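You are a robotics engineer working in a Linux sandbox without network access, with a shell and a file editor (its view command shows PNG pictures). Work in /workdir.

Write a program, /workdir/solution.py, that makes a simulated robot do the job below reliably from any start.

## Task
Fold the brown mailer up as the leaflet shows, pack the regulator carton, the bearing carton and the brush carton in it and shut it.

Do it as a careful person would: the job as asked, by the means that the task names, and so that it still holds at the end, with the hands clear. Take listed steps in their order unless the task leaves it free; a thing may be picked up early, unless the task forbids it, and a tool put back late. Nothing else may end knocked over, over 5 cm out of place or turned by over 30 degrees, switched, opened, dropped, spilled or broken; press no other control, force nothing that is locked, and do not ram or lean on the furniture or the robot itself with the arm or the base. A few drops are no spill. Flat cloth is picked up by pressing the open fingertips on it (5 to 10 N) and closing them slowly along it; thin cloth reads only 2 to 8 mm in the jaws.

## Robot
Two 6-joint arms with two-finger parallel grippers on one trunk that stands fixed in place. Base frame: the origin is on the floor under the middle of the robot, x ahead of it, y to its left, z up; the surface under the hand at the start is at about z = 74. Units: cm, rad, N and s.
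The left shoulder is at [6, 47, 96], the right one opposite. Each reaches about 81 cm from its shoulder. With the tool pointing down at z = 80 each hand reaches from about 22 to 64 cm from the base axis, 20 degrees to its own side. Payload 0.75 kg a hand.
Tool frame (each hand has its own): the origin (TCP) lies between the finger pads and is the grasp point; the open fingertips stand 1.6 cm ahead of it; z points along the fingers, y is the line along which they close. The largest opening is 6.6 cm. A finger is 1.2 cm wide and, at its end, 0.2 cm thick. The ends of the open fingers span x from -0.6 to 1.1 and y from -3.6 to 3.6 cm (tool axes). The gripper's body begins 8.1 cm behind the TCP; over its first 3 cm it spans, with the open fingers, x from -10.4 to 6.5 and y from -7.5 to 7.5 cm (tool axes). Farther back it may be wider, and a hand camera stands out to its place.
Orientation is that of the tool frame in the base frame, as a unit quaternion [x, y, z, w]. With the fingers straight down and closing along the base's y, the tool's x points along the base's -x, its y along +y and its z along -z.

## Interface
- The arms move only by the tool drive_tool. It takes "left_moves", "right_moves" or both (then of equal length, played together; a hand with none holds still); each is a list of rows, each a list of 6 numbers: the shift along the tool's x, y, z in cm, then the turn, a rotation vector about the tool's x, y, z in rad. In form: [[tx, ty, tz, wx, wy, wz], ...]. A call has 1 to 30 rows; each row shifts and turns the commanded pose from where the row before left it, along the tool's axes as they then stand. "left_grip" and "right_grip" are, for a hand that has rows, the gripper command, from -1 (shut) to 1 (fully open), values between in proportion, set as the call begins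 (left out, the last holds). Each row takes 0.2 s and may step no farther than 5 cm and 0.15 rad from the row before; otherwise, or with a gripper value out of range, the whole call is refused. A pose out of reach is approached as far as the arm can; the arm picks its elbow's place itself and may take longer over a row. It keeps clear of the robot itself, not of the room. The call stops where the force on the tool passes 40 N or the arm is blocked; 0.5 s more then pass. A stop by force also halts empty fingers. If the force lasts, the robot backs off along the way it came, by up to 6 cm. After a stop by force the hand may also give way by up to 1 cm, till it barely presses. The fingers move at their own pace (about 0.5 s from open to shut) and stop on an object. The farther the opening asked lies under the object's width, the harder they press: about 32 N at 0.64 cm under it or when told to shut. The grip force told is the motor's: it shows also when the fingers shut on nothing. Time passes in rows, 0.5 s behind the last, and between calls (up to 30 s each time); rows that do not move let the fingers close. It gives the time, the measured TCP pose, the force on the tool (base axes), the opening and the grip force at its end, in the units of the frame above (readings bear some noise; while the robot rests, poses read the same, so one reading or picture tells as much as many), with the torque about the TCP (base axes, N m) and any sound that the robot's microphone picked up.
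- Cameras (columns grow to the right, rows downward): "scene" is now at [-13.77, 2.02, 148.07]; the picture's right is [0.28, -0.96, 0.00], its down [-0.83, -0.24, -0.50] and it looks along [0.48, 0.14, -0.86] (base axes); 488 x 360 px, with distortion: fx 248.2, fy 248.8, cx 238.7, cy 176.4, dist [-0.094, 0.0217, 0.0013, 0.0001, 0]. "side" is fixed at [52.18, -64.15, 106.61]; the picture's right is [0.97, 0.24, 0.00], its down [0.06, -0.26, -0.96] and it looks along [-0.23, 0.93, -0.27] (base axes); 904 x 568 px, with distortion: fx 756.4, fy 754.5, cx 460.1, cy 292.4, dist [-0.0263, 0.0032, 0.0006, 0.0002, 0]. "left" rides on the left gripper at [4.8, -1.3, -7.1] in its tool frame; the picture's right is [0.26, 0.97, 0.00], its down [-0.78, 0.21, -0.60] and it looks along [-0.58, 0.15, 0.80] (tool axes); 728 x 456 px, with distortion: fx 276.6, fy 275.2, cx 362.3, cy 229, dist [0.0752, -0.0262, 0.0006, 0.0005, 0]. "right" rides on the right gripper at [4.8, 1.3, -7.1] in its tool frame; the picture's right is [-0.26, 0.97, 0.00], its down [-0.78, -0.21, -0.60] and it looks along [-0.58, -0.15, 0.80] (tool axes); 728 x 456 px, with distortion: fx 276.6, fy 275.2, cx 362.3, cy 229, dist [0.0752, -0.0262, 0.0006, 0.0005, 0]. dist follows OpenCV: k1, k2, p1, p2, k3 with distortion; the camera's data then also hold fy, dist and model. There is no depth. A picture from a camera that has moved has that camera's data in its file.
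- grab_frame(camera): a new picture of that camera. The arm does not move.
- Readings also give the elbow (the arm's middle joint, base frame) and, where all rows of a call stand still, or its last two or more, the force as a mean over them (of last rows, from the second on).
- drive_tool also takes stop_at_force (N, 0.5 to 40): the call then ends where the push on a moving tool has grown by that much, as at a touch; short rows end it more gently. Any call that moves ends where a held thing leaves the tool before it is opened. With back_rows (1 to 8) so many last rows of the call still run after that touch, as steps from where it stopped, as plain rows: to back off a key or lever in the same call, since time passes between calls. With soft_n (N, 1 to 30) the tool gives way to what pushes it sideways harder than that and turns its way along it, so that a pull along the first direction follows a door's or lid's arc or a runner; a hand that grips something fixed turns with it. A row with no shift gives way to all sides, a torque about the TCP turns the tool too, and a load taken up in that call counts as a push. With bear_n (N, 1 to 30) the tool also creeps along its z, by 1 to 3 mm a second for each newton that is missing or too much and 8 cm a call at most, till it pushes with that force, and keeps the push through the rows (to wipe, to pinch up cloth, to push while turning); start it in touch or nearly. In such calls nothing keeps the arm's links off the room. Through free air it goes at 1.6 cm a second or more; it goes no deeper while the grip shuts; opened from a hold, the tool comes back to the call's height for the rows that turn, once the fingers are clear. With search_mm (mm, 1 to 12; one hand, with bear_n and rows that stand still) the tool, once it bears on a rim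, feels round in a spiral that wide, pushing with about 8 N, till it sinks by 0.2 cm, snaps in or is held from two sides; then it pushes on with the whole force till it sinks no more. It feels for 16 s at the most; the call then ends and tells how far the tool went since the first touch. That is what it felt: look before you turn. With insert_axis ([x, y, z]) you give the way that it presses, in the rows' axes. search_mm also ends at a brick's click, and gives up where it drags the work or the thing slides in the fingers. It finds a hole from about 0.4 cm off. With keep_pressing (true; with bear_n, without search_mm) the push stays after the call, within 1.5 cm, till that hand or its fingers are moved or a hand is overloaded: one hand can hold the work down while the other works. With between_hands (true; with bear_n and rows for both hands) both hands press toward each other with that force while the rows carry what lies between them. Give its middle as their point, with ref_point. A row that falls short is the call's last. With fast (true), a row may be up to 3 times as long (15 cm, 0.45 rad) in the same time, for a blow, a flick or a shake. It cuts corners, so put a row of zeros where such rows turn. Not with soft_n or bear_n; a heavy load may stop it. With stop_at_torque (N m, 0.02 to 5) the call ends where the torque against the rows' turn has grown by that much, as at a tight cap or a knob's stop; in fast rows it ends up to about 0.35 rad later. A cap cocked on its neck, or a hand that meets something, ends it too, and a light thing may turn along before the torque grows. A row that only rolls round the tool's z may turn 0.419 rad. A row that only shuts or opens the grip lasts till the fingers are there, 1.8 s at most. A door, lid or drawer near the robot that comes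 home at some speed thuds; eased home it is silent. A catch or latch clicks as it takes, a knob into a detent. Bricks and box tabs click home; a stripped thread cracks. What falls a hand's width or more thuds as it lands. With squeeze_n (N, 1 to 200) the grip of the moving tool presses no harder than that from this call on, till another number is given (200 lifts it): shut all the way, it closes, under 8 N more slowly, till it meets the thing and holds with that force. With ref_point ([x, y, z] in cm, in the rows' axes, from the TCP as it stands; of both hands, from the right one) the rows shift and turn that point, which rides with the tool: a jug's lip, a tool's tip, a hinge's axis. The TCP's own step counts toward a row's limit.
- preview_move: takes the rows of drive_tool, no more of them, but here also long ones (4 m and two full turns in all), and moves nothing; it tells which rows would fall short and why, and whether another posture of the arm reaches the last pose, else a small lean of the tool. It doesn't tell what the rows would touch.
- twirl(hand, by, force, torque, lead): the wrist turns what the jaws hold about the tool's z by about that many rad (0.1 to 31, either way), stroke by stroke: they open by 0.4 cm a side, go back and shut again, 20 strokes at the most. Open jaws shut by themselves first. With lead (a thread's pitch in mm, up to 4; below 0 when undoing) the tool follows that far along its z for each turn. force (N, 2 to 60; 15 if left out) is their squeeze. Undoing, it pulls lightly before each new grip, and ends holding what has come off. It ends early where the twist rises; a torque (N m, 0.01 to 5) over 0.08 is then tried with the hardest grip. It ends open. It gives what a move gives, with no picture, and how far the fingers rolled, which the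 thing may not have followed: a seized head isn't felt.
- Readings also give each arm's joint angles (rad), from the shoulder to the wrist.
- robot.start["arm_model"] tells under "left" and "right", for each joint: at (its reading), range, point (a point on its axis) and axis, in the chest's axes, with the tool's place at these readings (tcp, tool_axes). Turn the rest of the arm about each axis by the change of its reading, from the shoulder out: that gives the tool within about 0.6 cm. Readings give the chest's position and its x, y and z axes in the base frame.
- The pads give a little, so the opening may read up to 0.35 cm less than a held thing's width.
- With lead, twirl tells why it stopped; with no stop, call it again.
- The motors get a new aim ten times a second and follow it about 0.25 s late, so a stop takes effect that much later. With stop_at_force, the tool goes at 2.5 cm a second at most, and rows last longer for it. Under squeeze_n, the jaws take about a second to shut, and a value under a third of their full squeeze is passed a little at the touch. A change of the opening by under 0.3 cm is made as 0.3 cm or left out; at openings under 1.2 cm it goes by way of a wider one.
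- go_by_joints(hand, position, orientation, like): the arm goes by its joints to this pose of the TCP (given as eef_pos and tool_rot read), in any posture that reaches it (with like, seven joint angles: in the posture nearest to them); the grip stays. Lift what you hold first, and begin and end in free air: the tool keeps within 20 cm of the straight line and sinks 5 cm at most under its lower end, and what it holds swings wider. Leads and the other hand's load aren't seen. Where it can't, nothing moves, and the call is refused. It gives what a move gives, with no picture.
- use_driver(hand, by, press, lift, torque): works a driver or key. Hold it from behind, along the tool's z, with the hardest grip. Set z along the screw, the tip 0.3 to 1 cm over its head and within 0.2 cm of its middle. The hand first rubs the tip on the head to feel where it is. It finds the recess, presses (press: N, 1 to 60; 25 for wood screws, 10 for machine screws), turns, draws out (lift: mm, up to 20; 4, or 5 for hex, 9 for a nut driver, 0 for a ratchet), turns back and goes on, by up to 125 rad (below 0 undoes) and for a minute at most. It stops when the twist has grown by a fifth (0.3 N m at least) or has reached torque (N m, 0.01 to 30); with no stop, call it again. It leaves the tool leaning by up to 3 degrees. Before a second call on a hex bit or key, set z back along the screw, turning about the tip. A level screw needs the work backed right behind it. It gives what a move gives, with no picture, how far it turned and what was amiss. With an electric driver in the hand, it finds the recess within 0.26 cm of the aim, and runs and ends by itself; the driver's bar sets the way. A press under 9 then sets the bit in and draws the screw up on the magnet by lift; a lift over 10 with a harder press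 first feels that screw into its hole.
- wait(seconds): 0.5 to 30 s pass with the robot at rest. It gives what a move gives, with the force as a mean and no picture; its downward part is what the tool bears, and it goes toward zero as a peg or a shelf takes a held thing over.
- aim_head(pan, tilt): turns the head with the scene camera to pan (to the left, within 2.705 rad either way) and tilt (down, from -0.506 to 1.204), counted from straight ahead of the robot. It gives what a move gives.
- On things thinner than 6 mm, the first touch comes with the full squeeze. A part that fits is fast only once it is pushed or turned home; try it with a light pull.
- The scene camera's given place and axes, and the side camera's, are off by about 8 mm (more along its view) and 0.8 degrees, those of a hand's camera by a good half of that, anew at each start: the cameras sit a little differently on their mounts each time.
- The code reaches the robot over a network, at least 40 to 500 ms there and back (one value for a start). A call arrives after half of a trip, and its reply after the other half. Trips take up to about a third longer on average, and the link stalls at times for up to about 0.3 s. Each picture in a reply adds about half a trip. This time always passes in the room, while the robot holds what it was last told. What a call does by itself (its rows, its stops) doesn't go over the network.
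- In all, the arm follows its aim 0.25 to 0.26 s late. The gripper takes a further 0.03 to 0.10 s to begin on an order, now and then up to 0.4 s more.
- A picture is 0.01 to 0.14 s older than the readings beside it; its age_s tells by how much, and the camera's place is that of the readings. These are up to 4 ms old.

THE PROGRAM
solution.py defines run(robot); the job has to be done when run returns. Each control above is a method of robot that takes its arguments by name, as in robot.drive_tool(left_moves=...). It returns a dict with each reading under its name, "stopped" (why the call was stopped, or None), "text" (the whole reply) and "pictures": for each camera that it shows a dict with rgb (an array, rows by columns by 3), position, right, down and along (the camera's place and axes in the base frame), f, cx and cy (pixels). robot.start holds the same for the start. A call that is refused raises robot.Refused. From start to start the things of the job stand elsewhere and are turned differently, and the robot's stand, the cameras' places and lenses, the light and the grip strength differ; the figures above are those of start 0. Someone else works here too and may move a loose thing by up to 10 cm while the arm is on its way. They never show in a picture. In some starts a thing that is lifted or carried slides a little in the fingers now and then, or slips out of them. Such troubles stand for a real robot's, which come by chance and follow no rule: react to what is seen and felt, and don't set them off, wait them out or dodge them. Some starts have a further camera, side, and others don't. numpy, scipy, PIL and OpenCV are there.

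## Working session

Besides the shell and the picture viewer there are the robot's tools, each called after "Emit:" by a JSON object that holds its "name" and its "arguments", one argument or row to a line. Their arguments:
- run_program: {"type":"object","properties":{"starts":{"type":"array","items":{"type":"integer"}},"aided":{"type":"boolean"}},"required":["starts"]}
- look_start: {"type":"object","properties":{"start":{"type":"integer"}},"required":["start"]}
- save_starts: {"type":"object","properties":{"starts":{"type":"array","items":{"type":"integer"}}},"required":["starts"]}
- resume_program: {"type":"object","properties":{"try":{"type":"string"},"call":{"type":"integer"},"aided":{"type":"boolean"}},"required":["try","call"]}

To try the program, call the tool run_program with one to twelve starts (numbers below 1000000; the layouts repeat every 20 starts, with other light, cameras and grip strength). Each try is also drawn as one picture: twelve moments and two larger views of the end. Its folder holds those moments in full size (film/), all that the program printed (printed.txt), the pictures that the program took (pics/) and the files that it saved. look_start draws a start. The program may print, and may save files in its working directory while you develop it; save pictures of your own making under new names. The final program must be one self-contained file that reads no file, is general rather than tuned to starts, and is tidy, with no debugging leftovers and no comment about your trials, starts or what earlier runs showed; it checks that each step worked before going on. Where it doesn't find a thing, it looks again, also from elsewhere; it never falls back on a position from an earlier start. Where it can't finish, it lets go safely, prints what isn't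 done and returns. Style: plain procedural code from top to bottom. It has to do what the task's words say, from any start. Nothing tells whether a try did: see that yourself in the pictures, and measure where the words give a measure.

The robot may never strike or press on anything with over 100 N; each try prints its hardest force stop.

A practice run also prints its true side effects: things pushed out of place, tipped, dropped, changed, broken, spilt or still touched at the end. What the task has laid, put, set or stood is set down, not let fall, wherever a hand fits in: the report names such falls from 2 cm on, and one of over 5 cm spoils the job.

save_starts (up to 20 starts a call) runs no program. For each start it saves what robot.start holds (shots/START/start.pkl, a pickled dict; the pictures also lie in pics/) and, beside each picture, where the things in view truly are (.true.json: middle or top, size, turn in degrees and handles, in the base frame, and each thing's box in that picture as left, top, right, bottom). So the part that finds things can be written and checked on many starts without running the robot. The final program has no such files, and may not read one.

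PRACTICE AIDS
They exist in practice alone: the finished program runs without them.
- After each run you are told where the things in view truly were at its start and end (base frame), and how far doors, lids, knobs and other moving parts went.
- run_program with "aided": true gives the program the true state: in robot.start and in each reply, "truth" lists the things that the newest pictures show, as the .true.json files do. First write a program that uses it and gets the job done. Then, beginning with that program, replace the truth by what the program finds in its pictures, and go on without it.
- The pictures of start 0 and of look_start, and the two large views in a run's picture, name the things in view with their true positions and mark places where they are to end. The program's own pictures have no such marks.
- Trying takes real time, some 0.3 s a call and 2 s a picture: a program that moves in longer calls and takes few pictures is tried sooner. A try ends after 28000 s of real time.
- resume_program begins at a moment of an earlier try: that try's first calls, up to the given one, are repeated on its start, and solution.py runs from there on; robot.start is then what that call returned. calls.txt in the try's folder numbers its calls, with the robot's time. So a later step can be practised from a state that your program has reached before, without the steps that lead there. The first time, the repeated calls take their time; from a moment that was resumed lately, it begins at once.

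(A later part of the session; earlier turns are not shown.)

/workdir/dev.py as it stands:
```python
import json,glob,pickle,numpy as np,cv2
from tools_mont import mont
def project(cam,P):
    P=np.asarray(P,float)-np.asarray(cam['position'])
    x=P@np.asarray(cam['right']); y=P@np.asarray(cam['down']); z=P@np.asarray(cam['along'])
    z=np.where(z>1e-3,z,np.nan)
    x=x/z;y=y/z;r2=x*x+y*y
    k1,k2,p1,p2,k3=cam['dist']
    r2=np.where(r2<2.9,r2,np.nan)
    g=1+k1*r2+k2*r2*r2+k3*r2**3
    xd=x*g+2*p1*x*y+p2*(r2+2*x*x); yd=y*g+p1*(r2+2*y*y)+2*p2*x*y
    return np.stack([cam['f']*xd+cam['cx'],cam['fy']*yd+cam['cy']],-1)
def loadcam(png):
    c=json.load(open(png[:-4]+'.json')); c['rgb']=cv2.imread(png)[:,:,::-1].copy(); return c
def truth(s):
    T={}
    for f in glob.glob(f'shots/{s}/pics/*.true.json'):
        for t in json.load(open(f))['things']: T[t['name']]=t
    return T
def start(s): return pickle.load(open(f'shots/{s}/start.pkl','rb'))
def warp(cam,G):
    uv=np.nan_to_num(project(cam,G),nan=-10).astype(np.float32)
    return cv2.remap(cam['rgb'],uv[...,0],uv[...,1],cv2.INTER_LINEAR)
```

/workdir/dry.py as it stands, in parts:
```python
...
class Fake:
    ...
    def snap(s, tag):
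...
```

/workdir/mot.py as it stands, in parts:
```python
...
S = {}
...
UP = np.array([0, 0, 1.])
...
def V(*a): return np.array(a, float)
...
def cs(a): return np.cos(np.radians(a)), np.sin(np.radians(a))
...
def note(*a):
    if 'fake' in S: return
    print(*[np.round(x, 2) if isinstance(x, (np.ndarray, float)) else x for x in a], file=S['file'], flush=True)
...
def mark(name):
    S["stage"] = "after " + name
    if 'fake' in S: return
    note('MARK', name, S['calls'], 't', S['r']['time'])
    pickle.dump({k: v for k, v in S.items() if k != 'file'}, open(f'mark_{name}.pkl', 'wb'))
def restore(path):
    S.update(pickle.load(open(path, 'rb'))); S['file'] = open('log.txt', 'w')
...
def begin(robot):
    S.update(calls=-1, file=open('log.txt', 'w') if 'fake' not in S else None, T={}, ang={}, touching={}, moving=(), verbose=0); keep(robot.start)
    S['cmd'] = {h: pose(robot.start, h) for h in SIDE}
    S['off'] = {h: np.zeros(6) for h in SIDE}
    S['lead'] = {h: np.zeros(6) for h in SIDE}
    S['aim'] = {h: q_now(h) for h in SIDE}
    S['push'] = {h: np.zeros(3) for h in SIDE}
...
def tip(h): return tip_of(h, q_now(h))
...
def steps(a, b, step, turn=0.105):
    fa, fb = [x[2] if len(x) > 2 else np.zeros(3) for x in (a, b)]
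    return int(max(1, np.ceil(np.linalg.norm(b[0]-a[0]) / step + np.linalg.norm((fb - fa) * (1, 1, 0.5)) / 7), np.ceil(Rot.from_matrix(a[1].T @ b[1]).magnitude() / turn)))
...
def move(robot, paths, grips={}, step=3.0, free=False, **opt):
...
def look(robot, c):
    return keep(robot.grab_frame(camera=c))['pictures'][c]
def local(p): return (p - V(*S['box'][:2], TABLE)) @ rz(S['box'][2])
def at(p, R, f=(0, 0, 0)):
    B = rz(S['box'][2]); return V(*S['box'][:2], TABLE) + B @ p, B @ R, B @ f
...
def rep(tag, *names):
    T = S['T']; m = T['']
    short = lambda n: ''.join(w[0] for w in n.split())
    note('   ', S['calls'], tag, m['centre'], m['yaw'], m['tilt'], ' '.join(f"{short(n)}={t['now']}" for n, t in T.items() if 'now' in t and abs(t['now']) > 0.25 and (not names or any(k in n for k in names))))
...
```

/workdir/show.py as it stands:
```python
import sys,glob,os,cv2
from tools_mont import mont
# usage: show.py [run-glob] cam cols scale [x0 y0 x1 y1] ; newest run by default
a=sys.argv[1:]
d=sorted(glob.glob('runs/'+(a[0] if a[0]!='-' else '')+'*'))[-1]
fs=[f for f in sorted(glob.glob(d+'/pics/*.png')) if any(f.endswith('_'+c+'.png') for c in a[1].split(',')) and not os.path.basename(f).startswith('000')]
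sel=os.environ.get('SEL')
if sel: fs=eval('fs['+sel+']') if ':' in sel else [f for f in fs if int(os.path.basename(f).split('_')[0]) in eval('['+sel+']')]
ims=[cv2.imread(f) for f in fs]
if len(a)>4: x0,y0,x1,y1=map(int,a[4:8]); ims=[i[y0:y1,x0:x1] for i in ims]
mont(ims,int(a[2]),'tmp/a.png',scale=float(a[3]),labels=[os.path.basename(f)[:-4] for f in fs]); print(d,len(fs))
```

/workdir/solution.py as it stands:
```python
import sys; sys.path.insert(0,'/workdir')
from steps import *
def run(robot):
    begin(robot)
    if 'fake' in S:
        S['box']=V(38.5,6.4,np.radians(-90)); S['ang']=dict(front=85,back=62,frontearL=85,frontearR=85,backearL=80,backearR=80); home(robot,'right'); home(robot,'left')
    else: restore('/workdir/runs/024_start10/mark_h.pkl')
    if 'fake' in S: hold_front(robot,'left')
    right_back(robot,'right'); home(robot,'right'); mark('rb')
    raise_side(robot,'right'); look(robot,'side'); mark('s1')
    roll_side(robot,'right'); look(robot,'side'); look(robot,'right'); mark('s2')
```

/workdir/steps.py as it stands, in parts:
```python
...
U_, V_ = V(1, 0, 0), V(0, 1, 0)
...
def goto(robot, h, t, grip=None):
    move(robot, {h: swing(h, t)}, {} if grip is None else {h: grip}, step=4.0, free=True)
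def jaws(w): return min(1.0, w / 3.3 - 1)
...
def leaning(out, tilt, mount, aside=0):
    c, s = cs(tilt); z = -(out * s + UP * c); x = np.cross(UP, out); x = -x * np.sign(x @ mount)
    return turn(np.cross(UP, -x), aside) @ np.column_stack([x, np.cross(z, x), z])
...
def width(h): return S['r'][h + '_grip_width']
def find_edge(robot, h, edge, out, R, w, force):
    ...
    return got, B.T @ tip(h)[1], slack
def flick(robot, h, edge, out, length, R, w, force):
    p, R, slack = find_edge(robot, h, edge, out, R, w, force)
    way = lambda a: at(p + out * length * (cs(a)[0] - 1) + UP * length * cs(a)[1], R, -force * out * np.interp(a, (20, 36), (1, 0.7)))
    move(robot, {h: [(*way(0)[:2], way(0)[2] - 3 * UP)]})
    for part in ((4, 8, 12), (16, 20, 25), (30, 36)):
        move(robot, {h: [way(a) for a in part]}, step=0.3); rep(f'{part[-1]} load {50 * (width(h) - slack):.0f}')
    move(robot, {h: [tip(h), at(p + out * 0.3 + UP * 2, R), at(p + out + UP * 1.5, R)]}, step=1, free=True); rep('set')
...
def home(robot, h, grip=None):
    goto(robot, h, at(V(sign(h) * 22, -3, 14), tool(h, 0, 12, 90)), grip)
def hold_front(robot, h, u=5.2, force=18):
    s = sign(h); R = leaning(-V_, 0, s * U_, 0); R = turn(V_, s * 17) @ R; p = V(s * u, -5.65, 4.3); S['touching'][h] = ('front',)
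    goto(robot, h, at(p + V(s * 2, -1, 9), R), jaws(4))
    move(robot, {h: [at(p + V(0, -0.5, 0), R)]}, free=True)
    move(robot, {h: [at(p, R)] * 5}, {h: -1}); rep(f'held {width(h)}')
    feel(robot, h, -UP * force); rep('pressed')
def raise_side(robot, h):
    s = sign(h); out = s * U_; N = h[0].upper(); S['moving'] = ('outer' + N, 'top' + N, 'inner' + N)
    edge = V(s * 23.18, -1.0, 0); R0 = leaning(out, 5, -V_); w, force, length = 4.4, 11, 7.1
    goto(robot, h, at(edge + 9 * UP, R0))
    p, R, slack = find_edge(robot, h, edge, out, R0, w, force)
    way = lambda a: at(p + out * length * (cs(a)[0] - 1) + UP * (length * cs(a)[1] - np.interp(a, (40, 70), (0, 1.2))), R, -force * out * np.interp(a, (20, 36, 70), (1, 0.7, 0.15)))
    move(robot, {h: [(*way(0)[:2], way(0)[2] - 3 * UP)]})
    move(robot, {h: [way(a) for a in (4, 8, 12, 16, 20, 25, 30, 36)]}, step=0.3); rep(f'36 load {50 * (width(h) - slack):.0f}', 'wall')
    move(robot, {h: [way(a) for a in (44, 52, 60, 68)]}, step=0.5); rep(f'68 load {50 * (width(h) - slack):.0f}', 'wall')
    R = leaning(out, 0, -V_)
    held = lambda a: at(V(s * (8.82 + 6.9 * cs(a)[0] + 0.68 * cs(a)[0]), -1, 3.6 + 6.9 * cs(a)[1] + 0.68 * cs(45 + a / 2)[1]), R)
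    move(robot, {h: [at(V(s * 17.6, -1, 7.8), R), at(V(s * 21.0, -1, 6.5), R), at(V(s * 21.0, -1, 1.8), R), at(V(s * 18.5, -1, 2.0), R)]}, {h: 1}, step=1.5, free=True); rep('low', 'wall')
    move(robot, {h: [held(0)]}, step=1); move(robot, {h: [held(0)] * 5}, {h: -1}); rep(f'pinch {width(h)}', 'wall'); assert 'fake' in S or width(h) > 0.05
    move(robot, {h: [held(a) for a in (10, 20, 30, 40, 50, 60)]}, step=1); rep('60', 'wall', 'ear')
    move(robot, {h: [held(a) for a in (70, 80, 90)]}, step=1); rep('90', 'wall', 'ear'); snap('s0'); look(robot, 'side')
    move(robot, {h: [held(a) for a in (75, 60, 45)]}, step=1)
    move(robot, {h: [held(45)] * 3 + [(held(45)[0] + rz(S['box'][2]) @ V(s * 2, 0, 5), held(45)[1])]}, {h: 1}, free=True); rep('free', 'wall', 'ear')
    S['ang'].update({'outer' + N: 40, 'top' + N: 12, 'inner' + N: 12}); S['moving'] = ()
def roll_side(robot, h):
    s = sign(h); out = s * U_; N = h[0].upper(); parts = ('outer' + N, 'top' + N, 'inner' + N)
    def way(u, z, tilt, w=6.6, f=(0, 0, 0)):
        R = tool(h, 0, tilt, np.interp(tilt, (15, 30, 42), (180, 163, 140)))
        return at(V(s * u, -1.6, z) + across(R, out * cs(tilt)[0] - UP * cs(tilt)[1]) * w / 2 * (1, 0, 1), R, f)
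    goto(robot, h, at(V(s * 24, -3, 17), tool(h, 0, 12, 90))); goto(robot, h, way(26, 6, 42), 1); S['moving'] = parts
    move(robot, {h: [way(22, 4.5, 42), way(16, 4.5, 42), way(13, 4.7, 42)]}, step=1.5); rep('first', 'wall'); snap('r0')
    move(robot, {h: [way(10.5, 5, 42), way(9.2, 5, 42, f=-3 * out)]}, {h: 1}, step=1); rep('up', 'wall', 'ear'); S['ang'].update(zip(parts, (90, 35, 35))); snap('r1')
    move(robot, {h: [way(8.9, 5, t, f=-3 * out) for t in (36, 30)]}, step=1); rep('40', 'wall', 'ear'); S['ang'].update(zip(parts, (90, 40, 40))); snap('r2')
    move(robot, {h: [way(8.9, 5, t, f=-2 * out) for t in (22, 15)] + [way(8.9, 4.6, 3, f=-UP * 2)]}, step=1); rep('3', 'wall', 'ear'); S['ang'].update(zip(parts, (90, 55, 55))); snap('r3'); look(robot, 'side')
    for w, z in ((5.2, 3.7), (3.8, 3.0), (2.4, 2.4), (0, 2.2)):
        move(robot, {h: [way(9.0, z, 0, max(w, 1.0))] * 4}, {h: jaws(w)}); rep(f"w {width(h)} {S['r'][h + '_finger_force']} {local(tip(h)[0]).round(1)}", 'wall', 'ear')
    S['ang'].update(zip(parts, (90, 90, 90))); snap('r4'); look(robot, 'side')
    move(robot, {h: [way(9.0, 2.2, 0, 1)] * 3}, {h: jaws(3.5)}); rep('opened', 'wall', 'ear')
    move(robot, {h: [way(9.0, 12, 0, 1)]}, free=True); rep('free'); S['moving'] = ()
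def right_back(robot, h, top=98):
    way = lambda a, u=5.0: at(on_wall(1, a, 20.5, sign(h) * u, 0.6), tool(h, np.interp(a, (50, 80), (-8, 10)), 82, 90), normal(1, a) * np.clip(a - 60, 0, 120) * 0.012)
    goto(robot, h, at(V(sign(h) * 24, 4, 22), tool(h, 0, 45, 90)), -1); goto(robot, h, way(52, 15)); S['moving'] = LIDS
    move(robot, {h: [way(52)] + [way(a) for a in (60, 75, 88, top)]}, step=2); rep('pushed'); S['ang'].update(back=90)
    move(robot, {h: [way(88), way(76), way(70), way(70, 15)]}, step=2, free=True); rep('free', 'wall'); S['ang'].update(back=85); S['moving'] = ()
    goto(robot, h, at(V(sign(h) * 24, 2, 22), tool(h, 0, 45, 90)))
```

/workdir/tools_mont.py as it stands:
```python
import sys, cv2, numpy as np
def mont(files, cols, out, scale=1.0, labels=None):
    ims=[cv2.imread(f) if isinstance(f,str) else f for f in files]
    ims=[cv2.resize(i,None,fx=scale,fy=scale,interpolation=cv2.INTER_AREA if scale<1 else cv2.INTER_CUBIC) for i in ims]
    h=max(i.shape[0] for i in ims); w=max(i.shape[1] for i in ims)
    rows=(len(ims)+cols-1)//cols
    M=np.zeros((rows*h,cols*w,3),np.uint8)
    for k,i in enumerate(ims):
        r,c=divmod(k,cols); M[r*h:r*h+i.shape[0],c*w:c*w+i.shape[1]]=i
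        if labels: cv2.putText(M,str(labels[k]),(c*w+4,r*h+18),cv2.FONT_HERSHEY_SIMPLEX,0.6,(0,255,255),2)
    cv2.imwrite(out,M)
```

```bash
cd /workdir; python - <<'E'
s=open('/workdir/steps.py').read()
a=s.index("def flick(")
s=s[:a]+'''def pry(robot, h, edge, out, length, R, w, want, upto=36):
    p, R, slack = find_edge(robot, h, edge, out, R, w, 8)
    load = lambda: want if 'fake' in S else 50 * (width(h) - slack)
    force = 7
    way = lambda a: at(p + out * length * (cs(a)[0] - 1) + UP * (length * cs(a)[1] - np.interp(a, (40, 70), (0, 1.2))), R, -force * out * np.interp(a, (20, 36, 70), (1, 0.7, 0.15)))
    for _ in range(5):
        force += min(4, max(0, want + 0.5 - load()))
        move(robot, {h: [(*way(0)[:2], way(0)[2] - 4 * UP)]}); note('   force', force, 'load', load(), local(tip(h)[0]) - p)
        if load() > want - 0.6: break
    for part in ((3, 6), (9, 12), (16, 20, 25), (30, 36), (44, 52, 60, 68)):
        if part[0] > upto: break
        move(robot, {h: [way(a) for a in part]}, step=0.3); rep(f'{part[-1]} load {load():.1f} {(local(tip(h)[0]) - p).round(2)}', 'wall')
        if part[0] < 20: force += np.clip(want - load(), -2, 2)
    return p, R
'''+s[a:]
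a=s.index("    edge = V(s * 23.18, -1.0, 0)"); b=s.index("    R = leaning(out, 0, -V_)\n")
s=s[:a]+'''    edge = V(s * 23.18, -1.0, 0); R0 = leaning(out, 5, -V_)
    goto(robot, h, at(edge + 9 * UP, R0))
    pry(robot, h, edge, out, 7.1, R0, 4.4, 6, 68)
'''+s[b:]
open('/workdir/steps.py','w').write(s)
s=open('/workdir/solution.py').read()
s=s.replace("024_start10/mark_h","029_start10/mark_rb").replace("    right_back(robot,'right'); home(robot,'right'); mark('rb')\n","")
open('/workdir/solution.py','w').write(s)
E
python dry.py 10 2>&1 | tail -1
```

```text
time 87 calls 43
```

Emit:
{"name": "resume_program", "arguments": {
  "try": "runs/029_start10",
  "call": 145,
  "aided": true
}}

```text
start 10: the program crashed; ended at 341 s after 14 calls; force stops 0; side effects: mailer front is still touched; picture: runs/030_start10/film.png
truly, at the start (base frame, cm): brown mailer middle [35.5, 1.3, 74.1], turned -93.0 degrees; regulator carton middle [36.8, -30.8, 75.0], turned 1.0 degrees; brown mailer inside top [35.9, 1.3, 74.3], turned -93.0 degrees; bearing carton middle [62.8, -21.8, 74.8], turned 87.0 degrees; brush carton middle [48.1, -28.0, 74.8], turned 67.0 degrees; brown mailer front wall middle [26.4, 1.7, 74.1], turned to -0.0 degrees (shut 90.0, open 0.0); brown mailer back wall middle [44.6, 0.9, 74.1], turned to -0.0 degrees (shut 90.0, open 0.0); brown mailer right outer wall middle [34.9, -10.9, 74.1], turned to -0.0 degrees (shut 90.0, open 0.0); brown mailer left outer wall middle [36.0, 13.6, 74.1], turned to -0.0 degrees (shut 90.0, open 0.0); large heat sink middle [39.2, -43.3, 75.4], turned -84.0 degrees; brown mailer right front ear middle [26.0, -9.3, 74.1], turned to -0.0 degrees (shut 90.0, open 0.0); brown mailer right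 back ear middle [43.9, -10.1, 74.1], turned to 0.0 degrees (shut 90.0, open 0.0); brown mailer left front ear middle [27.0, 12.7, 74.1], turned to -0.0 degrees (shut 90.0, open 0.0); lead frame middle [49.9, -44.6, 74.4], turned -98.0 degrees; brown mailer left back ear middle [44.9, 11.9, 74.1], turned to 0.0 degrees (shut 90.0, open 0.0); brown mailer right wall top middle [34.8, -14.7, 74.1], turned to 0.0 degrees (shut 90.0, open 0.0)
truly, at the end (base frame, cm): brown mailer middle [38.2, 6.5, 74.2], turned -89.0 degrees; regulator carton middle [36.8, -30.8, 75.0], turned 1.0 degrees; brown mailer inside top [38.6, 6.5, 74.3], turned -89.0 degrees; bearing carton middle [62.8, -21.8, 74.8], turned 87.0 degrees; brush carton middle [48.1, -28.0, 74.8], turned 67.0 degrees; brown mailer left front ear middle [34.9, 15.1, 77.5], turned to 86.4 degrees (shut 90.0, open 0.0); brown mailer right wall top middle [38.4, -9.6, 74.2], turned to -0.5 degrees (shut 90.0, open 0.0); brown mailer front wall middle [32.5, 6.4, 77.6], turned to 89.2 degrees (shut 90.0, open 0.0); brown mailer right inner wall middle [38.5, -13.3, 74.2], turned to -0.4 degrees (shut 90.0, open 0.0); brown mailer right outer wall middle [38.4, -5.8, 74.2], turned to 0.7 degrees (shut 90.0, open 0.0); brown mailer right front ear middle [35.1, -2.3, 77.5], turned to 83.7 degrees (shut 90.0, open 0.0); brown mailer right back ear middle [41.8, -2.5, 77.7], turned to 77.0 degrees (shut 90.0, open 0.0); brown mailer left back ear middle [41.6, 15.5, 77.7], turned to 79.8 degrees (shut 90.0, open 0.0); brown mailer left outer wall middle [38.1, 18.8, 74.2], turned to 0.4 degrees (shut 90.0, open 0.0); brown mailer right lid wing middle [45.0, -3.7, 86.5], turned to -0.1 degrees (shut 90.0, open 0.0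); brown mailer back wall middle [44.2, 6.6, 77.6], turned to 84.5 degrees (shut 90.0, open 0.0)
truly, parts that move: brown mailer front wall turns from 90 (shut) to 0 (open) degrees: -0 at the start, -0 to 91.8 on the way, 89.2 at the end; brown mailer back wall turns from 90 (shut) to 0 (open) degrees: -0 at the start, -0 to 92.4 on the way, 84.5 at the end; brown mailer right outer wall turns from 90 (shut) to 0 (open) degrees: -0 at the start, -0 to 1.3 on the way, 0.7 at the end; brown mailer left outer wall turns from 90 (shut) to 0 (open) degrees: -0 at the start, -0 to 0.5 on the way, 0.4 at the end; brown mailer right front ear turns from 90 (shut) to 0 (open) degrees: -0 at the start, -0 to 83.7 on the way, 83.7 at the end; brown mailer right back ear turns from 90 (shut) to 0 (open) degrees: 0 at the start, 0 to 77 on the way, 77 at the end; brown mailer left front ear turns from 90 (shut) to 0 (open) degrees: -0 at the start, -0 to 86.4 on the way, 86.4 at the end; brown mailer left back ear turns from 90 (shut) to 0 (open) degrees: 0 at the start, 0 to 79.8 on the way, 79.8 at the end
Traceback (most recent call last):
  File "solution.py", line 9, in run
    raise_side(robot,'right'); look(robot,'side'); mark('s1')
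    ~~~~~~~~~~^^^^^^^^^^^^^^^
  File "/workdir/steps.py", line 173, in raise_side
    move(robot, {h: [held(0)]}, step=1); move(robot, {h: [held(0)] * 5}, {h: -1}); rep(f'pinch {width(h)}', 'wall'); assert 'fake' in S or width(h) > 0.05
                                                                                                                            ^^^^^^^^^^^^^^^^^^^^^^^^^^^^^^
AssertionError
```

```bash
cd /workdir; cat runs/030_start10/log.txt; python show.py - side 3 1.3 250 120 600 420
```

```text
  edge 1.3 -0.01 z -0.1 -0.14 load 2.5 0.7
   force 11 load 7.0 [-0.1  -0.16  0.02]
    152 6 load 6.0 [-0.15 -0.33  0.67] [38.2, 6.5, 74.2] -89.0 0 fw=89.3 bw=84.6 row=1.3 low=0.5 rwt=1.5 lwt=1.1 riw=1.3
    153 12 load 8.0 [-0.33 -0.28  1.52] [38.2, 6.5, 74.2] -89.0 0 fw=89.3 bw=84.6 low=0.5 rwt=6.0 lwt=1.1 riw=6.3
    154 25 load 0.0 [-2.12 -1.26  3.32] [38.2, 6.5, 74.2] -89.0 0 fw=89.2 bw=84.6 row=0.7 low=0.4 rwt=-0.5 lwt=1.1 riw=-0.4
    155 36 load 0.0 [-2.69 -1.17  4.34] [38.2, 6.5, 74.2] -89.0 0 fw=89.2 bw=84.6 row=0.7 low=0.4 rwt=-0.5 lwt=1.1 riw=-0.4
    156 68 load 0.0 [-4.73 -0.4   5.78] [38.2, 6.5, 74.2] -89.0 0 fw=89.2 bw=84.5 row=0.7 low=0.4 rwt=-0.5 lwt=1.1 riw=-0.4
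    157 low [38.2, 6.5, 74.2] -89.0 0 fw=89.2 bw=84.5 row=0.7 low=0.4 rwt=-0.5 lwt=1.1 riw=-0.4
    159 pinch 0.0 [38.2, 6.5, 74.2] -89.0 0 fw=89.2 bw=84.5 row=0.7 low=0.4 rwt=-0.5 lwt=1.1 riw=-0.4Traceback (most recent call last):
  File "/workdir/show.py", line 11, in <module>
    mont(ims,int(a[2]),'tmp/a.png',scale=float(a[3]),labels=[os.path.basename(f)[:-4] for f in fs]); print(d,len(fs))
    ~~~~^^^^^^^^^^^^^^^^^^^^^^^^^^^^^^^^^^^^^^^^^^^^^^^^^^^^^^^^^^^^^^^^^^^^^^^^^^^^^^^^^^^^^^^^^^^
  File "/workdir/tools_mont.py", line 5, in mont
    h=max(i.shape[0] for i in ims); w=max(i.shape[1] for i in ims)
ValueError: max() iterable argument is empty
```

```bash
cd /workdir; sed -i 's/edge = V(s \* 23.18, -1.0, 0)/edge = V(s * 23.18, 0.2, 0)/' steps.py
python dry.py 10 2>&1 | tail -1
```

```text
time 87 calls 43
```

Emit:
{"name": "resume_program", "arguments": {
  "try": "runs/029_start10",
  "call": 145,
  "aided": true
}}

```text
start 10: the program ran to its end; ended at 377 s after 36 calls; force stops 0; side effects: mailer front is still touched; picture: runs/031_start10/film.png
truly, at the start (base frame, cm): brown mailer middle [35.5, 1.3, 74.1], turned -93.0 degrees; regulator carton middle [36.8, -30.8, 75.0], turned 1.0 degrees; brown mailer inside top [35.9, 1.3, 74.3], turned -93.0 degrees; bearing carton middle [62.8, -21.8, 74.8], turned 87.0 degrees; brush carton middle [48.1, -28.0, 74.8], turned 67.0 degrees; brown mailer front wall middle [26.4, 1.7, 74.1], turned to -0.0 degrees (shut 90.0, open 0.0); brown mailer back wall middle [44.6, 0.9, 74.1], turned to -0.0 degrees (shut 90.0, open 0.0); brown mailer right outer wall middle [34.9, -10.9, 74.1], turned to -0.0 degrees (shut 90.0, open 0.0); brown mailer left outer wall middle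 [36.0, 13.6, 74.1], turned to -0.0 degrees (shut 90.0, open 0.0); large heat sink middle [39.2, -43.3, 75.4], turned -84.0 degrees; brown mailer right front ear middle [26.0, -9.3, 74.1], turned to -0.0 degrees (shut 90.0, open 0.0); brown mailer right back ear middle [43.9, -10.1, 74.1], turned to 0.0 degrees (shut 90.0, open 0.0); brown mailer left front ear middle [27.0, 12.7, 74.1], turned to -0.0 degrees (shut 90.0, open 0.0); lead frame middle [49.9, -44.6, 74.4], turned -98.0 degrees; brown mailer left back ear middle [44.9, 11.9, 74.1], turned to 0.0 degrees (shut 90.0, open 0.0); brown mailer right wall top middle [34.8, -14.7, 74.1], turned to 0.0 degrees (shut 90.0, open 0.0)
truly, at the end (base frame, cm): brown mailer middle [38.4, 6.7, 74.2], turned -88.0 degrees; regulator carton middle [36.8, -30.8, 75.0], turned 1.0 degrees; brown mailer inside top [38.8, 6.7, 74.3], turned -88.0 degrees; bearing carton middle [62.8, -21.8, 74.8], turned 87.0 degrees; brush carton middle [48.1, -28.0, 74.8], turned 67.0 degrees; brown mailer left front ear middle [34.9, 15.2, 77.5], turned to 86.3 degrees (shut 90.0, open 0.0); brown mailer right inner wall middle [38.7, -3.9, 82.1], turned to 63.3 degrees (shut 90.0, open 0.0); brown mailer front wall middle [32.7, 6.5, 77.6], turned to 89.2 degrees (shut 90.0, open 0.0); brown mailer right wall top middle [38.8, -6.6, 79.8], turned to 30.5 degrees (shut 90.0, open 0.0); brown mailer right front ear middle [35.5, -2.1, 77.5], turned to 85.9 degrees (shut 90.0, open 0.0); brown mailer right lid wing middle [47.1, -3.3, 86.2], turned to -0.1 degrees (shut 90.0, open 0.0); brown mailer left back ear middle [42.0, 15.7, 77.9], turned to 79.8 degrees (shut 90.0, open 0.0); brown mailer left outer wall middle [38.0, 19.0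, 74.2], turned to 0.6 degrees (shut 90.0, open 0.0); brown mailer right outer wall middle [38.8, -4.4, 76.8], turned to 50.5 degrees (shut 90.0, open 0.0); brown mailer right back ear middle [42.7, -2.2, 77.9], turned to 77.1 degrees (shut 90.0, open 0.0); brown mailer left wall top middle [37.8, 22.7, 74.2], turned to 1.1 degrees (shut 90.0, open 0.0)
truly, parts that move: brown mailer front wall turns from 90 (shut) to 0 (open) degrees: -0 at the start, -0 to 91 on the way, 89.2 at the end; brown mailer back wall turns from 90 (shut) to 0 (open) degrees: -0 at the start, -0 to 84.7 on the way, 77.2 at the end; brown mailer right outer wall turns from 90 (shut) to 0 (open) degrees: -0 at the start, -0.1 to 90.4 on the way, 50.5 at the end; brown mailer left outer wall turns from 90 (shut) to 0 (open) degrees: -0 at the start, -0 to 0.7 on the way, 0.6 at the end; brown mailer right front ear turns from 90 (shut) to 0 (open) degrees: -0 at the start, -0 to 90 on the way, 85.9 at the end; brown mailer right back ear turns from 90 (shut) to 0 (open) degrees: 0 at the start, 0 to 95.9 on the way, 77.1 at the end; brown mailer left front ear turns from 90 (shut) to 0 (open) degrees: -0 at the start, -0 to 86.4 on the way, 86.3 at the end; brown mailer left back ear turns from 90 (shut) to 0 (open) degrees: 0 at the start, 0 to 79.8 on the way, 79.8 at the end
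```

```bash
cd /workdir; cat runs/031_start10/log.txt; python show.py - side 3 1.3 250 120 600 420
```

```text
  edge 1.24 -0.23 z -0.12 -0.18 load 2.5 0.4
   force 11 load 7.0 [-0.14  0.02  0.13]
    152 6 load 8.0 [-0.17 -0.01  0.67] [38.2, 6.5, 74.2] -89.0 0 fw=89.3 bw=84.6 row=1.8 low=0.5 rwt=1.0 lwt=1.1 riw=0.8
    153 12 load 7.0 [-0.27  0.06  1.57] [38.2, 6.5, 74.2] -89.0 0 fw=89.3 bw=84.6 row=1.8 low=0.5 rwt=4.5 lwt=1.1 riw=4.4
    154 25 load 4.5 [-0.69  0.03  3.07] [38.2, 6.5, 74.2] -89.0 0 fw=89.3 bw=84.6 row=2.3 low=0.5 rwt=10.3 lwt=1.1 riw=10.1
    155 36 load 4.5 [-1.36  0.04  4.23] [38.2, 6.5, 74.2] -89.0 0 fw=89.3 bw=84.6 row=1.6 low=0.5 rwt=18.0 lwt=1.1 riw=14.9
    156 68 load 7.0 [-4.12  0.11  6.33] [38.2, 6.6, 74.1] -89.0 0 fw=89.1 bw=84.6 low=0.4 rwt=27.8 lwt=1.1 riw=37.3
    157 low [38.2, 6.6, 74.2] -89.0 0 fw=89.2 bw=84.4 low=0.4 rwt=12.9 lwt=1.1 riw=13.6
    159 pinch 0.21 [38.2, 6.5, 74.2] -89.0 0 fw=89.4 bw=83.8 row=5.7 low=0.4 rwt=36.1 lwt=1.1 riw=46.3
    160 60 [38.1, 6.5, 74.3] -90.0 2 fw=91.0 bw=80.2 row=57.6 low=0.5 rfe=87.8 rbe=81.1 lfe=86.4 lbe=79.8 rwt=13.9 lwt=1.1 riw=17.7
    161 90 [38.3, 6.6, 74.3] -88.0 2 fw=90.4 bw=80.2 row=83.0 low=0.7 rfe=89.1 rbe=87.7 lfe=86.4 lbe=79.8 rwt=6.5 lwt=1.1 riw=1.4
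    164 free [38.3, 6.6, 74.2] -89.0 0 fw=88.9 bw=78.4 row=38.1 low=0.6 rfe=84.0 rbe=77.1 lfe=86.4 lbe=79.8 rwt=16.8 lwt=1.1 riw=16.9
MARK s1 165 t 349.8
    168 first [38.3, 6.6, 74.2] -89.0 0 fw=89.0 bw=78.4 row=79.1 low=0.6 rwt=21.5 lwt=1.1 riw=21.1
    169 up [38.4, 6.7, 74.2] -88.0 0 fw=89.0 bw=75.9 row=90.4 low=0.6 rfe=90.0 rbe=91.8 lfe=86.4 lbe=79.8 rwt=33.0 lwt=1.1 riw=31.6
    170 40 [38.4, 6.7, 74.2] -88.0 0 fw=89.1 bw=75.8 row=90.4 low=0.6 rfe=90.0 rbe=92.1 lfe=86.4 lbe=79.8 rwt=36.9 lwt=1.1 riw=38.6
    171 3 [38.4, 6.7, 74.2] -88.0 0 fw=89.1 bw=76.0 row=90.2 low=0.6 rfe=89.8 rbe=95.9 lfe=86.4 lbe=79.8 rwt=61.8 lwt=1.1 riw=50.2
    173 w 5.21 0.0 [ 6.3 -1.3  4. ] [38.4, 6.7, 74.1] -88.0 0 fw=89.1 bw=76.1 row=90.3 low=0.6 rfe=89.8 rbe=95.2 lfe=86.4 lbe=79.8 rwt=59.8 lwt=1.1 riw=66.9
    174 w 3.69 0.7 [ 7.  -1.3  3. ] [38.4, 6.7, 74.2] -88.0 0 fw=89.0 bw=76.2 row=89.1 low=0.6 rfe=89.5 rbe=90.2 lfe=86.3 lbe=79.8 rwt=52.6 lwt=1.1 riw=93.9
    175 w 2.56 7.6 [ 7.5 -1.3  3. ] [38.4, 6.7, 74.1] -88.0 0 fw=89.0 bw=76.5 row=89.3 low=0.6 rfe=89.5 rbe=89.3 lfe=86.3 lbe=79.8 rwt=47.3 lwt=1.1 riw=109.2
    176 w 1.73 22.6 [ 7.8 -1.3  3. ] [38.4, 6.7, 74.1] -88.0 0 fw=89.0 bw=76.9 row=89.8 low=0.6 rfe=89.5 rbe=89.4 lfe=86.3 lbe=79.8 rwt=48.9 lwt=1.1 riw=117.1
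    178 opened [38.4, 6.7, 74.2] -88.0 0 fw=89.1 bw=77.2 row=89.5 low=0.6 rfe=89.5 rbe=89.3 lfe=86.3 lbe=79.8 rwt=44.5 lwt=1.1 riw=111.1
    179 free [38.4, 6.7, 74.2] -88.0 0 fw=89.2 bw=77.2 row=50.5 low=0.6 rfe=85.9 rbe=77.2 lfe=86.3 lbe=79.8 rwt=30.5 llw=19.9 l=0.9 tf=0.5 lwt=1.1 riw=63.3
MARK s2 181 t 376.5
runs/031_start10 5
```

View /workdir/tmp/a.png

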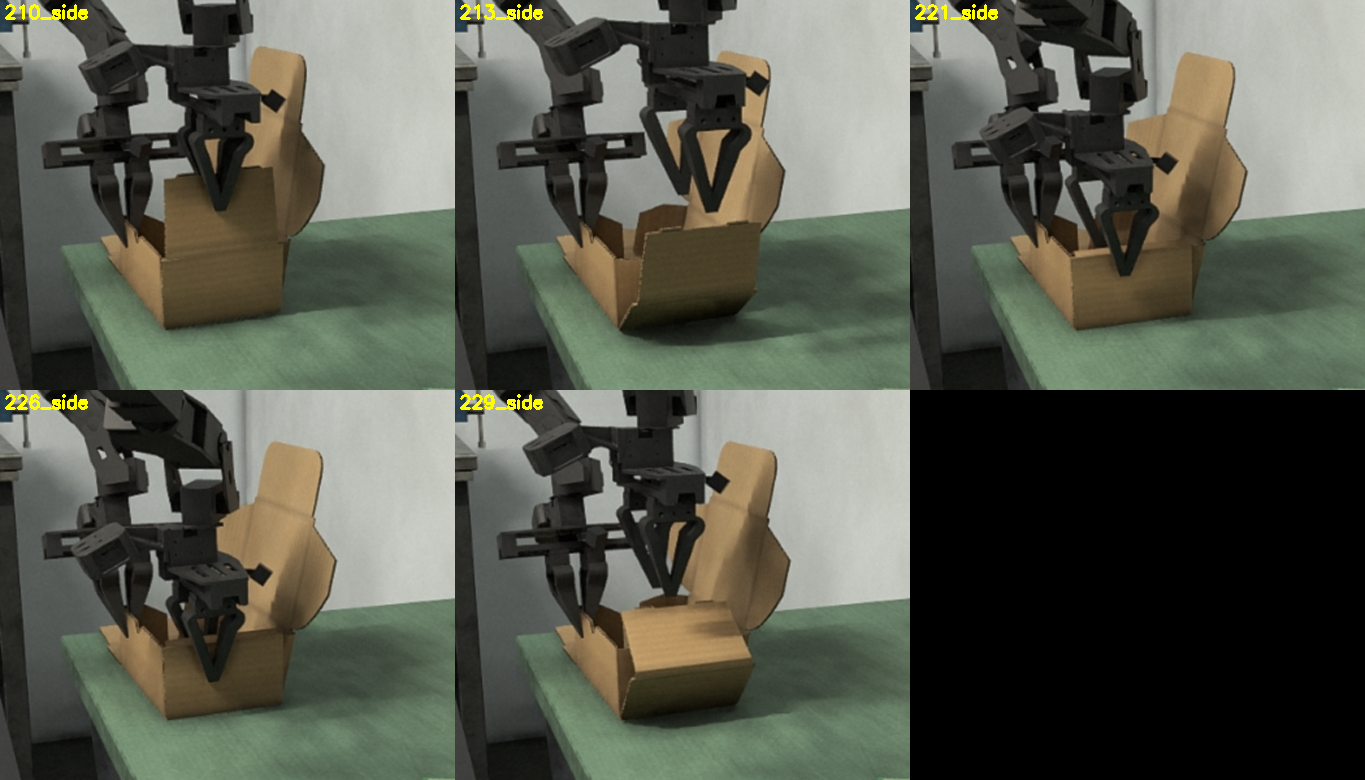

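```bash
cd /workdir; python - <<'E'
s=open('/workdir/steps.py').read()
s=s.replace("""    S['ang'].update(zip(parts, (90, 90, 90))); snap('r4'); look(robot, 'side')
""","""    S['ang'].update(zip(parts, (90, 90, 90))); snap('r4')
    for k in range(2):
        move(robot, {h: [way(9.0, 2.2, 0, 1.0, -UP * 15)]}); rep(f"down {width(h)} {S['r'][h + '_finger_force']} {local(tip(h)[0]).round(1)} {S['r'][h + '_contact_force']}", 'wall', 'ear')
        move(robot, {h: [way(9.0, 2.2, 0, 1.0)] * 2}, {h: jaws(2.4)}); move(robot, {h: [way(9.0, 1.8, 0, 1.0)] * 4}, {h: -1}); rep(f"again {width(h)}", 'wall')
    look(robot, 'side')
""")
s=s.replace("def right_back(robot, h, top=98)","def right_back(robot, h, top=94)")
open('/workdir/steps.py','w').write(s)
E
cat > solution.py <<'E'
import sys; sys.path.insert(0,'/workdir')
from steps import *
def run(robot):
    begin(robot)
    if 'fake' in S:
        S['box']=V(38.5,6.4,np.radians(-90)); S['ang']=dict(front=85,back=75,frontearL=85,frontearR=85,backearL=80,backearR=80,outerR=38,topR=17,innerR=17); home(robot,'right'); home(robot,'left'); hold_front(robot,'left')
    else: restore('/workdir/runs/031_start10/mark_s1.pkl')
    right_back(robot,'right'); mark('rb')
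    roll_side(robot,'right'); look(robot,'side'); look(robot,'right'); mark('s2')
E
python dry.py 10 2>&1 | head -12
```

```text
   call 1 None {'hands': 0.8}
   call 5 None {'lf:frontearL': 0.5}
   call 6 None {'lf:frontearL': 0.4}
   call 7 None {'lf:frontearL': 0.4}
   snap r0 {'lf:front': -0.1, 'lf:frontearL': 0.4, 'rf:outerR': 0.1, 'rf:topR': -0.1, 'rf:innerR': -0.1}
   call 16 after rb {'rf:frontearR': 0.1, 'rb:wingR': 1.0}
   snap r1 {'lf:front': -0.1, 'lf:frontearL': 0.4, 'rf:frontearR': 0.1, 'rf:outerR': -0.1, 'rf:topR': 0.8, 'rf:innerR': -0.1, 'rb:wingR': 1.0}
   call 17 after rb {'rf:frontearR': -0.1}
   snap r2 {'lf:front': -0.1, 'lf:frontearL': 0.4, 'rf:frontearR': -0.1, 'rf:outerR': -0.1, 'rf:topR': 0.6, 'rf:innerR': -0.1}
   call 18 after rb {'rf:frontearR': -0.1, 'hands': 0.5}
   snap r3 {'lf:front': -0.1, 'lf:frontearL': 0.4, 'rf:frontearR': -0.1, 'rf:outerR': -0.1, 'rf:topR': 0.1, 'rf:innerR': -0.0}
   call 20 after rb {'rf:frontearR': -0.1, 'rf:backearR': 0.8, 'hands': 0.8}
```

Emit:
{"name": "resume_program", "arguments": {
  "try": "runs/031_start10",
  "call": 165,
  "aided": true
}}

```text
start 10: the program ran to its end; ended at 394 s after 27 calls; force stops 0; side effects: mailer front is still touched; picture: runs/032_start10/film.png
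truly, at the start (base frame, cm): brown mailer middle [35.5, 1.3, 74.1], turned -93.0 degrees; regulator carton middle [36.8, -30.8, 75.0], turned 1.0 degrees; brown mailer inside top [35.9, 1.3, 74.3], turned -93.0 degrees; bearing carton middle [62.8, -21.8, 74.8], turned 87.0 degrees; brush carton middle [48.1, -28.0, 74.8], turned 67.0 degrees; brown mailer front wall middle [26.4, 1.7, 74.1], turned to -0.0 degrees (shut 90.0, open 0.0); brown mailer back wall middle [44.6, 0.9, 74.1], turned to -0.0 degrees (shut 90.0, open 0.0); brown mailer right outer wall middle [34.9, -10.9, 74.1], turned to -0.0 degrees (shut 90.0, open 0.0); brown mailer left outer wall middle [36.0, 13.6, 74.1], turned to -0.0 degrees (shut 90.0, open 0.0); large heat sink middle [39.2, -43.3, 75.4], turned -84.0 degrees; brown mailer right front ear middle [26.0, -9.3, 74.1], turned to -0.0 degrees (shut 90.0, open 0.0); brown mailer right back ear middle [43.9, -10.1, 74.1], turned to 0.0 degrees (shut 90.0, open 0.0); brown mailer left front ear middle [27.0, 12.7, 74.1], turned to -0.0 degrees (shut 90.0, open 0.0); lead frame middle [49.9, -44.6, 74.4], turned -98.0 degrees; brown mailer left back ear middle [44.9, 11.9, 74.1], turned to 0.0 degrees (shut 90.0, open 0.0); brown mailer right wall top middle [34.8, -14.7, 74.1], turned to 0.0 degrees (shut 90.0, open 0.0)
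truly, at the end (base frame, cm): brown mailer middle [38.3, 6.5, 74.2], turned -89.0 degrees; regulator carton middle [36.8, -30.8, 75.0], turned 1.0 degrees; brown mailer inside top [38.7, 6.5, 74.3], turned -89.0 degrees; bearing carton middle [62.8, -21.8, 74.8], turned 87.0 degrees; brush carton middle [48.1, -28.0, 74.8], turned 67.0 degrees; brown mailer left front ear middle [34.9, 15.1, 77.5], turned to 86.3 degrees (shut 90.0, open 0.0); brown mailer front wall middle [32.6, 6.4, 77.6], turned to 89.1 degrees (shut 90.0, open 0.0); brown mailer right inner wall middle [38.5, -3.6, 81.6], turned to 70.9 degrees (shut 90.0, open 0.0); brown mailer right wall top middle [38.6, -6.7, 79.9], turned to 34.3 degrees (shut 90.0, open 0.0); brown mailer right lid wing middle [46.0, -3.6, 86.4], turned to -0.1 degrees (shut 90.0, open 0.0); brown mailer right front ear middle [35.3, -2.2, 77.5], turned to 86.0 degrees (shut 90.0, open 0.0); brown mailer left back ear middle [41.8, 15.5, 77.8], turned to 79.8 degrees (shut 90.0, open 0.0); brown mailer left outer wall middle [38.0, 18.8, 74.2], turned to 0.5 degrees (shut 90.0, open 0.0); brown mailer right outer wall middle [38.5, -4.5, 76.9], turned to 51.2 degrees (shut 90.0, open 0.0); brown mailer lid middle [45.8, 6.7, 86.4], turned to 0.6 degrees (shut 90.0, open 0.0); brown mailer back wall middle [44.5, 6.6, 77.6], turned to 81.0 degrees (shut 90.0, open 0.0)
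truly, parts that move: brown mailer front wall turns from 90 (shut) to 0 (open) degrees: -0 at the start, -0 to 91 on the way, 89.1 at the end; brown mailer back wall turns from 90 (shut) to 0 (open) degrees: -0 at the start, -0 to 88.2 on the way, 81 at the end; brown mailer right outer wall turns from 90 (shut) to 0 (open) degrees: -0 at the start, -0.1 to 90.4 on the way, 51.2 at the end; brown mailer left outer wall turns from 90 (shut) to 0 (open) degrees: -0 at the start, -0 to 0.7 on the way, 0.5 at the end; brown mailer right front ear turns from 90 (shut) to 0 (open) degrees: -0 at the start, -0 to 90.7 on the way, 86 at the end; brown mailer right back ear turns from 90 (shut) to 0 (open) degrees: 0 at the start, 0 to 94.4 on the way, 79.6 at the end; brown mailer left front ear turns from 90 (shut) to 0 (open) degrees: -0 at the start, -0 to 86.4 on the way, 86.3 at the end; brown mailer left back ear turns from 90 (shut) to 0 (open) degrees: 0 at the start, 0 to 79.8 on the way, 79.8 at the end
```

```bash
cd /workdir; cat runs/032_start10/log.txt; python show.py - side 3 1.3 250 120 600 420
```

```text
    168 pushed [38.3, 6.6, 74.3] -89.0 2 fw=90.7 bw=88.2 row=38.1 low=0.6 rfe=83.5 rbe=77.1 lfe=86.4 lbe=79.8 rwt=16.8 llw=19.9 l=5.5 tf=0.5 lwt=1.1 riw=16.9
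    169 free [38.3, 6.6, 74.2] -89.0 0 fw=89.0 bw=84.7 row=38.1 low=0.6 rwt=16.8 lwt=1.1 riw=16.9
MARK rb 170 t 364.7
    173 first [38.3, 6.6, 74.2] -89.0 0 fw=89.0 bw=84.7 row=78.9 low=0.6 rwt=21.2 lwt=1.1 riw=20.6
    174 up [38.5, 6.8, 74.2] -87.0 0 fw=89.0 bw=78.5 row=90.4 low=0.6 rfe=90.7 rbe=90.8 lfe=86.3 lbe=79.8 rwt=34.2 lwt=1.1 riw=31.6
    175 40 [38.5, 6.8, 74.2] -87.0 0 fw=89.0 bw=78.5 row=90.4 low=0.6 rfe=90.0 rbe=91.1 lfe=86.3 lbe=79.8 rwt=38.4 lwt=1.1 riw=39.4
    176 3 [38.5, 6.8, 74.2] -87.0 0 fw=89.1 bw=78.8 row=90.2 low=0.6 rfe=89.7 rbe=94.4 lfe=86.3 lbe=79.8 rwt=65.6 lwt=1.1 riw=48.7
    178 w 5.19 0.4 [ 6.5 -1.1  3.9] [38.5, 6.8, 74.1] -87.0 0 fw=89.1 bw=79.1 row=89.8 low=0.6 rfe=89.5 rbe=93.9 lfe=86.3 lbe=79.8 rwt=68.8 lwt=1.1 riw=60.0
    179 w 3.81 0.0 [ 7.3 -1.4  2.4] [38.5, 6.8, 74.2] -87.0 0 fw=89.1 bw=79.4 row=88.7 low=0.6 rfe=89.4 rbe=89.2 lfe=86.3 lbe=79.8 rwt=65.2 lwt=1.1 riw=87.3
    180 w 2.26 1.0 [ 7.7 -1.4  2.2] [38.5, 6.8, 74.2] -87.0 0 fw=89.1 bw=79.7 row=89.3 low=0.6 rfe=89.5 rbe=89.3 lfe=86.3 lbe=79.8 rwt=62.5 lwt=1.1 riw=102.7
    181 w 0.81 25.7 [ 8.2 -1.4  2.1] [38.5, 6.7, 74.2] -87.0 0 fw=89.1 bw=80.3 row=90.3 low=0.6 rfe=89.8 rbe=89.9 lfe=86.3 lbe=79.8 rwt=60.8 lwt=1.1 riw=118.9
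    182 down 0.81 26.2 [ 8.2 -1.4  2.1] [3.9, 7.6, 8.1] [38.5, 6.7, 74.2] -87.0 0 fw=89.1 bw=80.7 row=90.3 low=0.6 rfe=89.9 rbe=89.9 lfe=86.3 lbe=79.8 rwt=60.4 lwt=1.1 riw=119.2
    184 again 0.82 [38.3, 6.5, 74.2] -89.0 0 fw=89.2 bw=80.9 row=90.4 low=0.6 rwt=59.0 lwt=1.1 riw=120.5
    185 down 0.82 26.3 [ 8.4 -2.   1.6] [0.0, 4.3, 3.4] [38.3, 6.5, 74.1] -89.0 0 fw=89.2 bw=80.9 row=90.4 low=0.6 rfe=89.9 rbe=89.9 lfe=86.3 lbe=79.8 rwt=59.3 lwt=1.1 riw=120.3
    187 again 0.82 [38.3, 6.5, 74.1] -89.0 0 fw=89.2 bw=81.0 row=90.4 low=0.6 rwt=58.2 lwt=1.1 riw=121.3
    189 opened [38.3, 6.5, 74.2] -89.0 0 fw=89.2 bw=81.0 row=89.9 low=0.6 rfe=89.5 rbe=89.5 lfe=86.3 lbe=79.8 rwt=54.1 lwt=1.1 riw=115.5
    190 free [38.3, 6.5, 74.2] -89.0 0 fw=89.1 bw=81.0 row=51.2 low=0.5 rfe=86.0 rbe=79.6 lfe=86.3 lbe=79.8 rwt=34.3 llw=19.9 l=0.6 tf=0.5 lwt=1.1 riw=70.9
MARK s2 192 t 394.0
runs/032_start10 4
```

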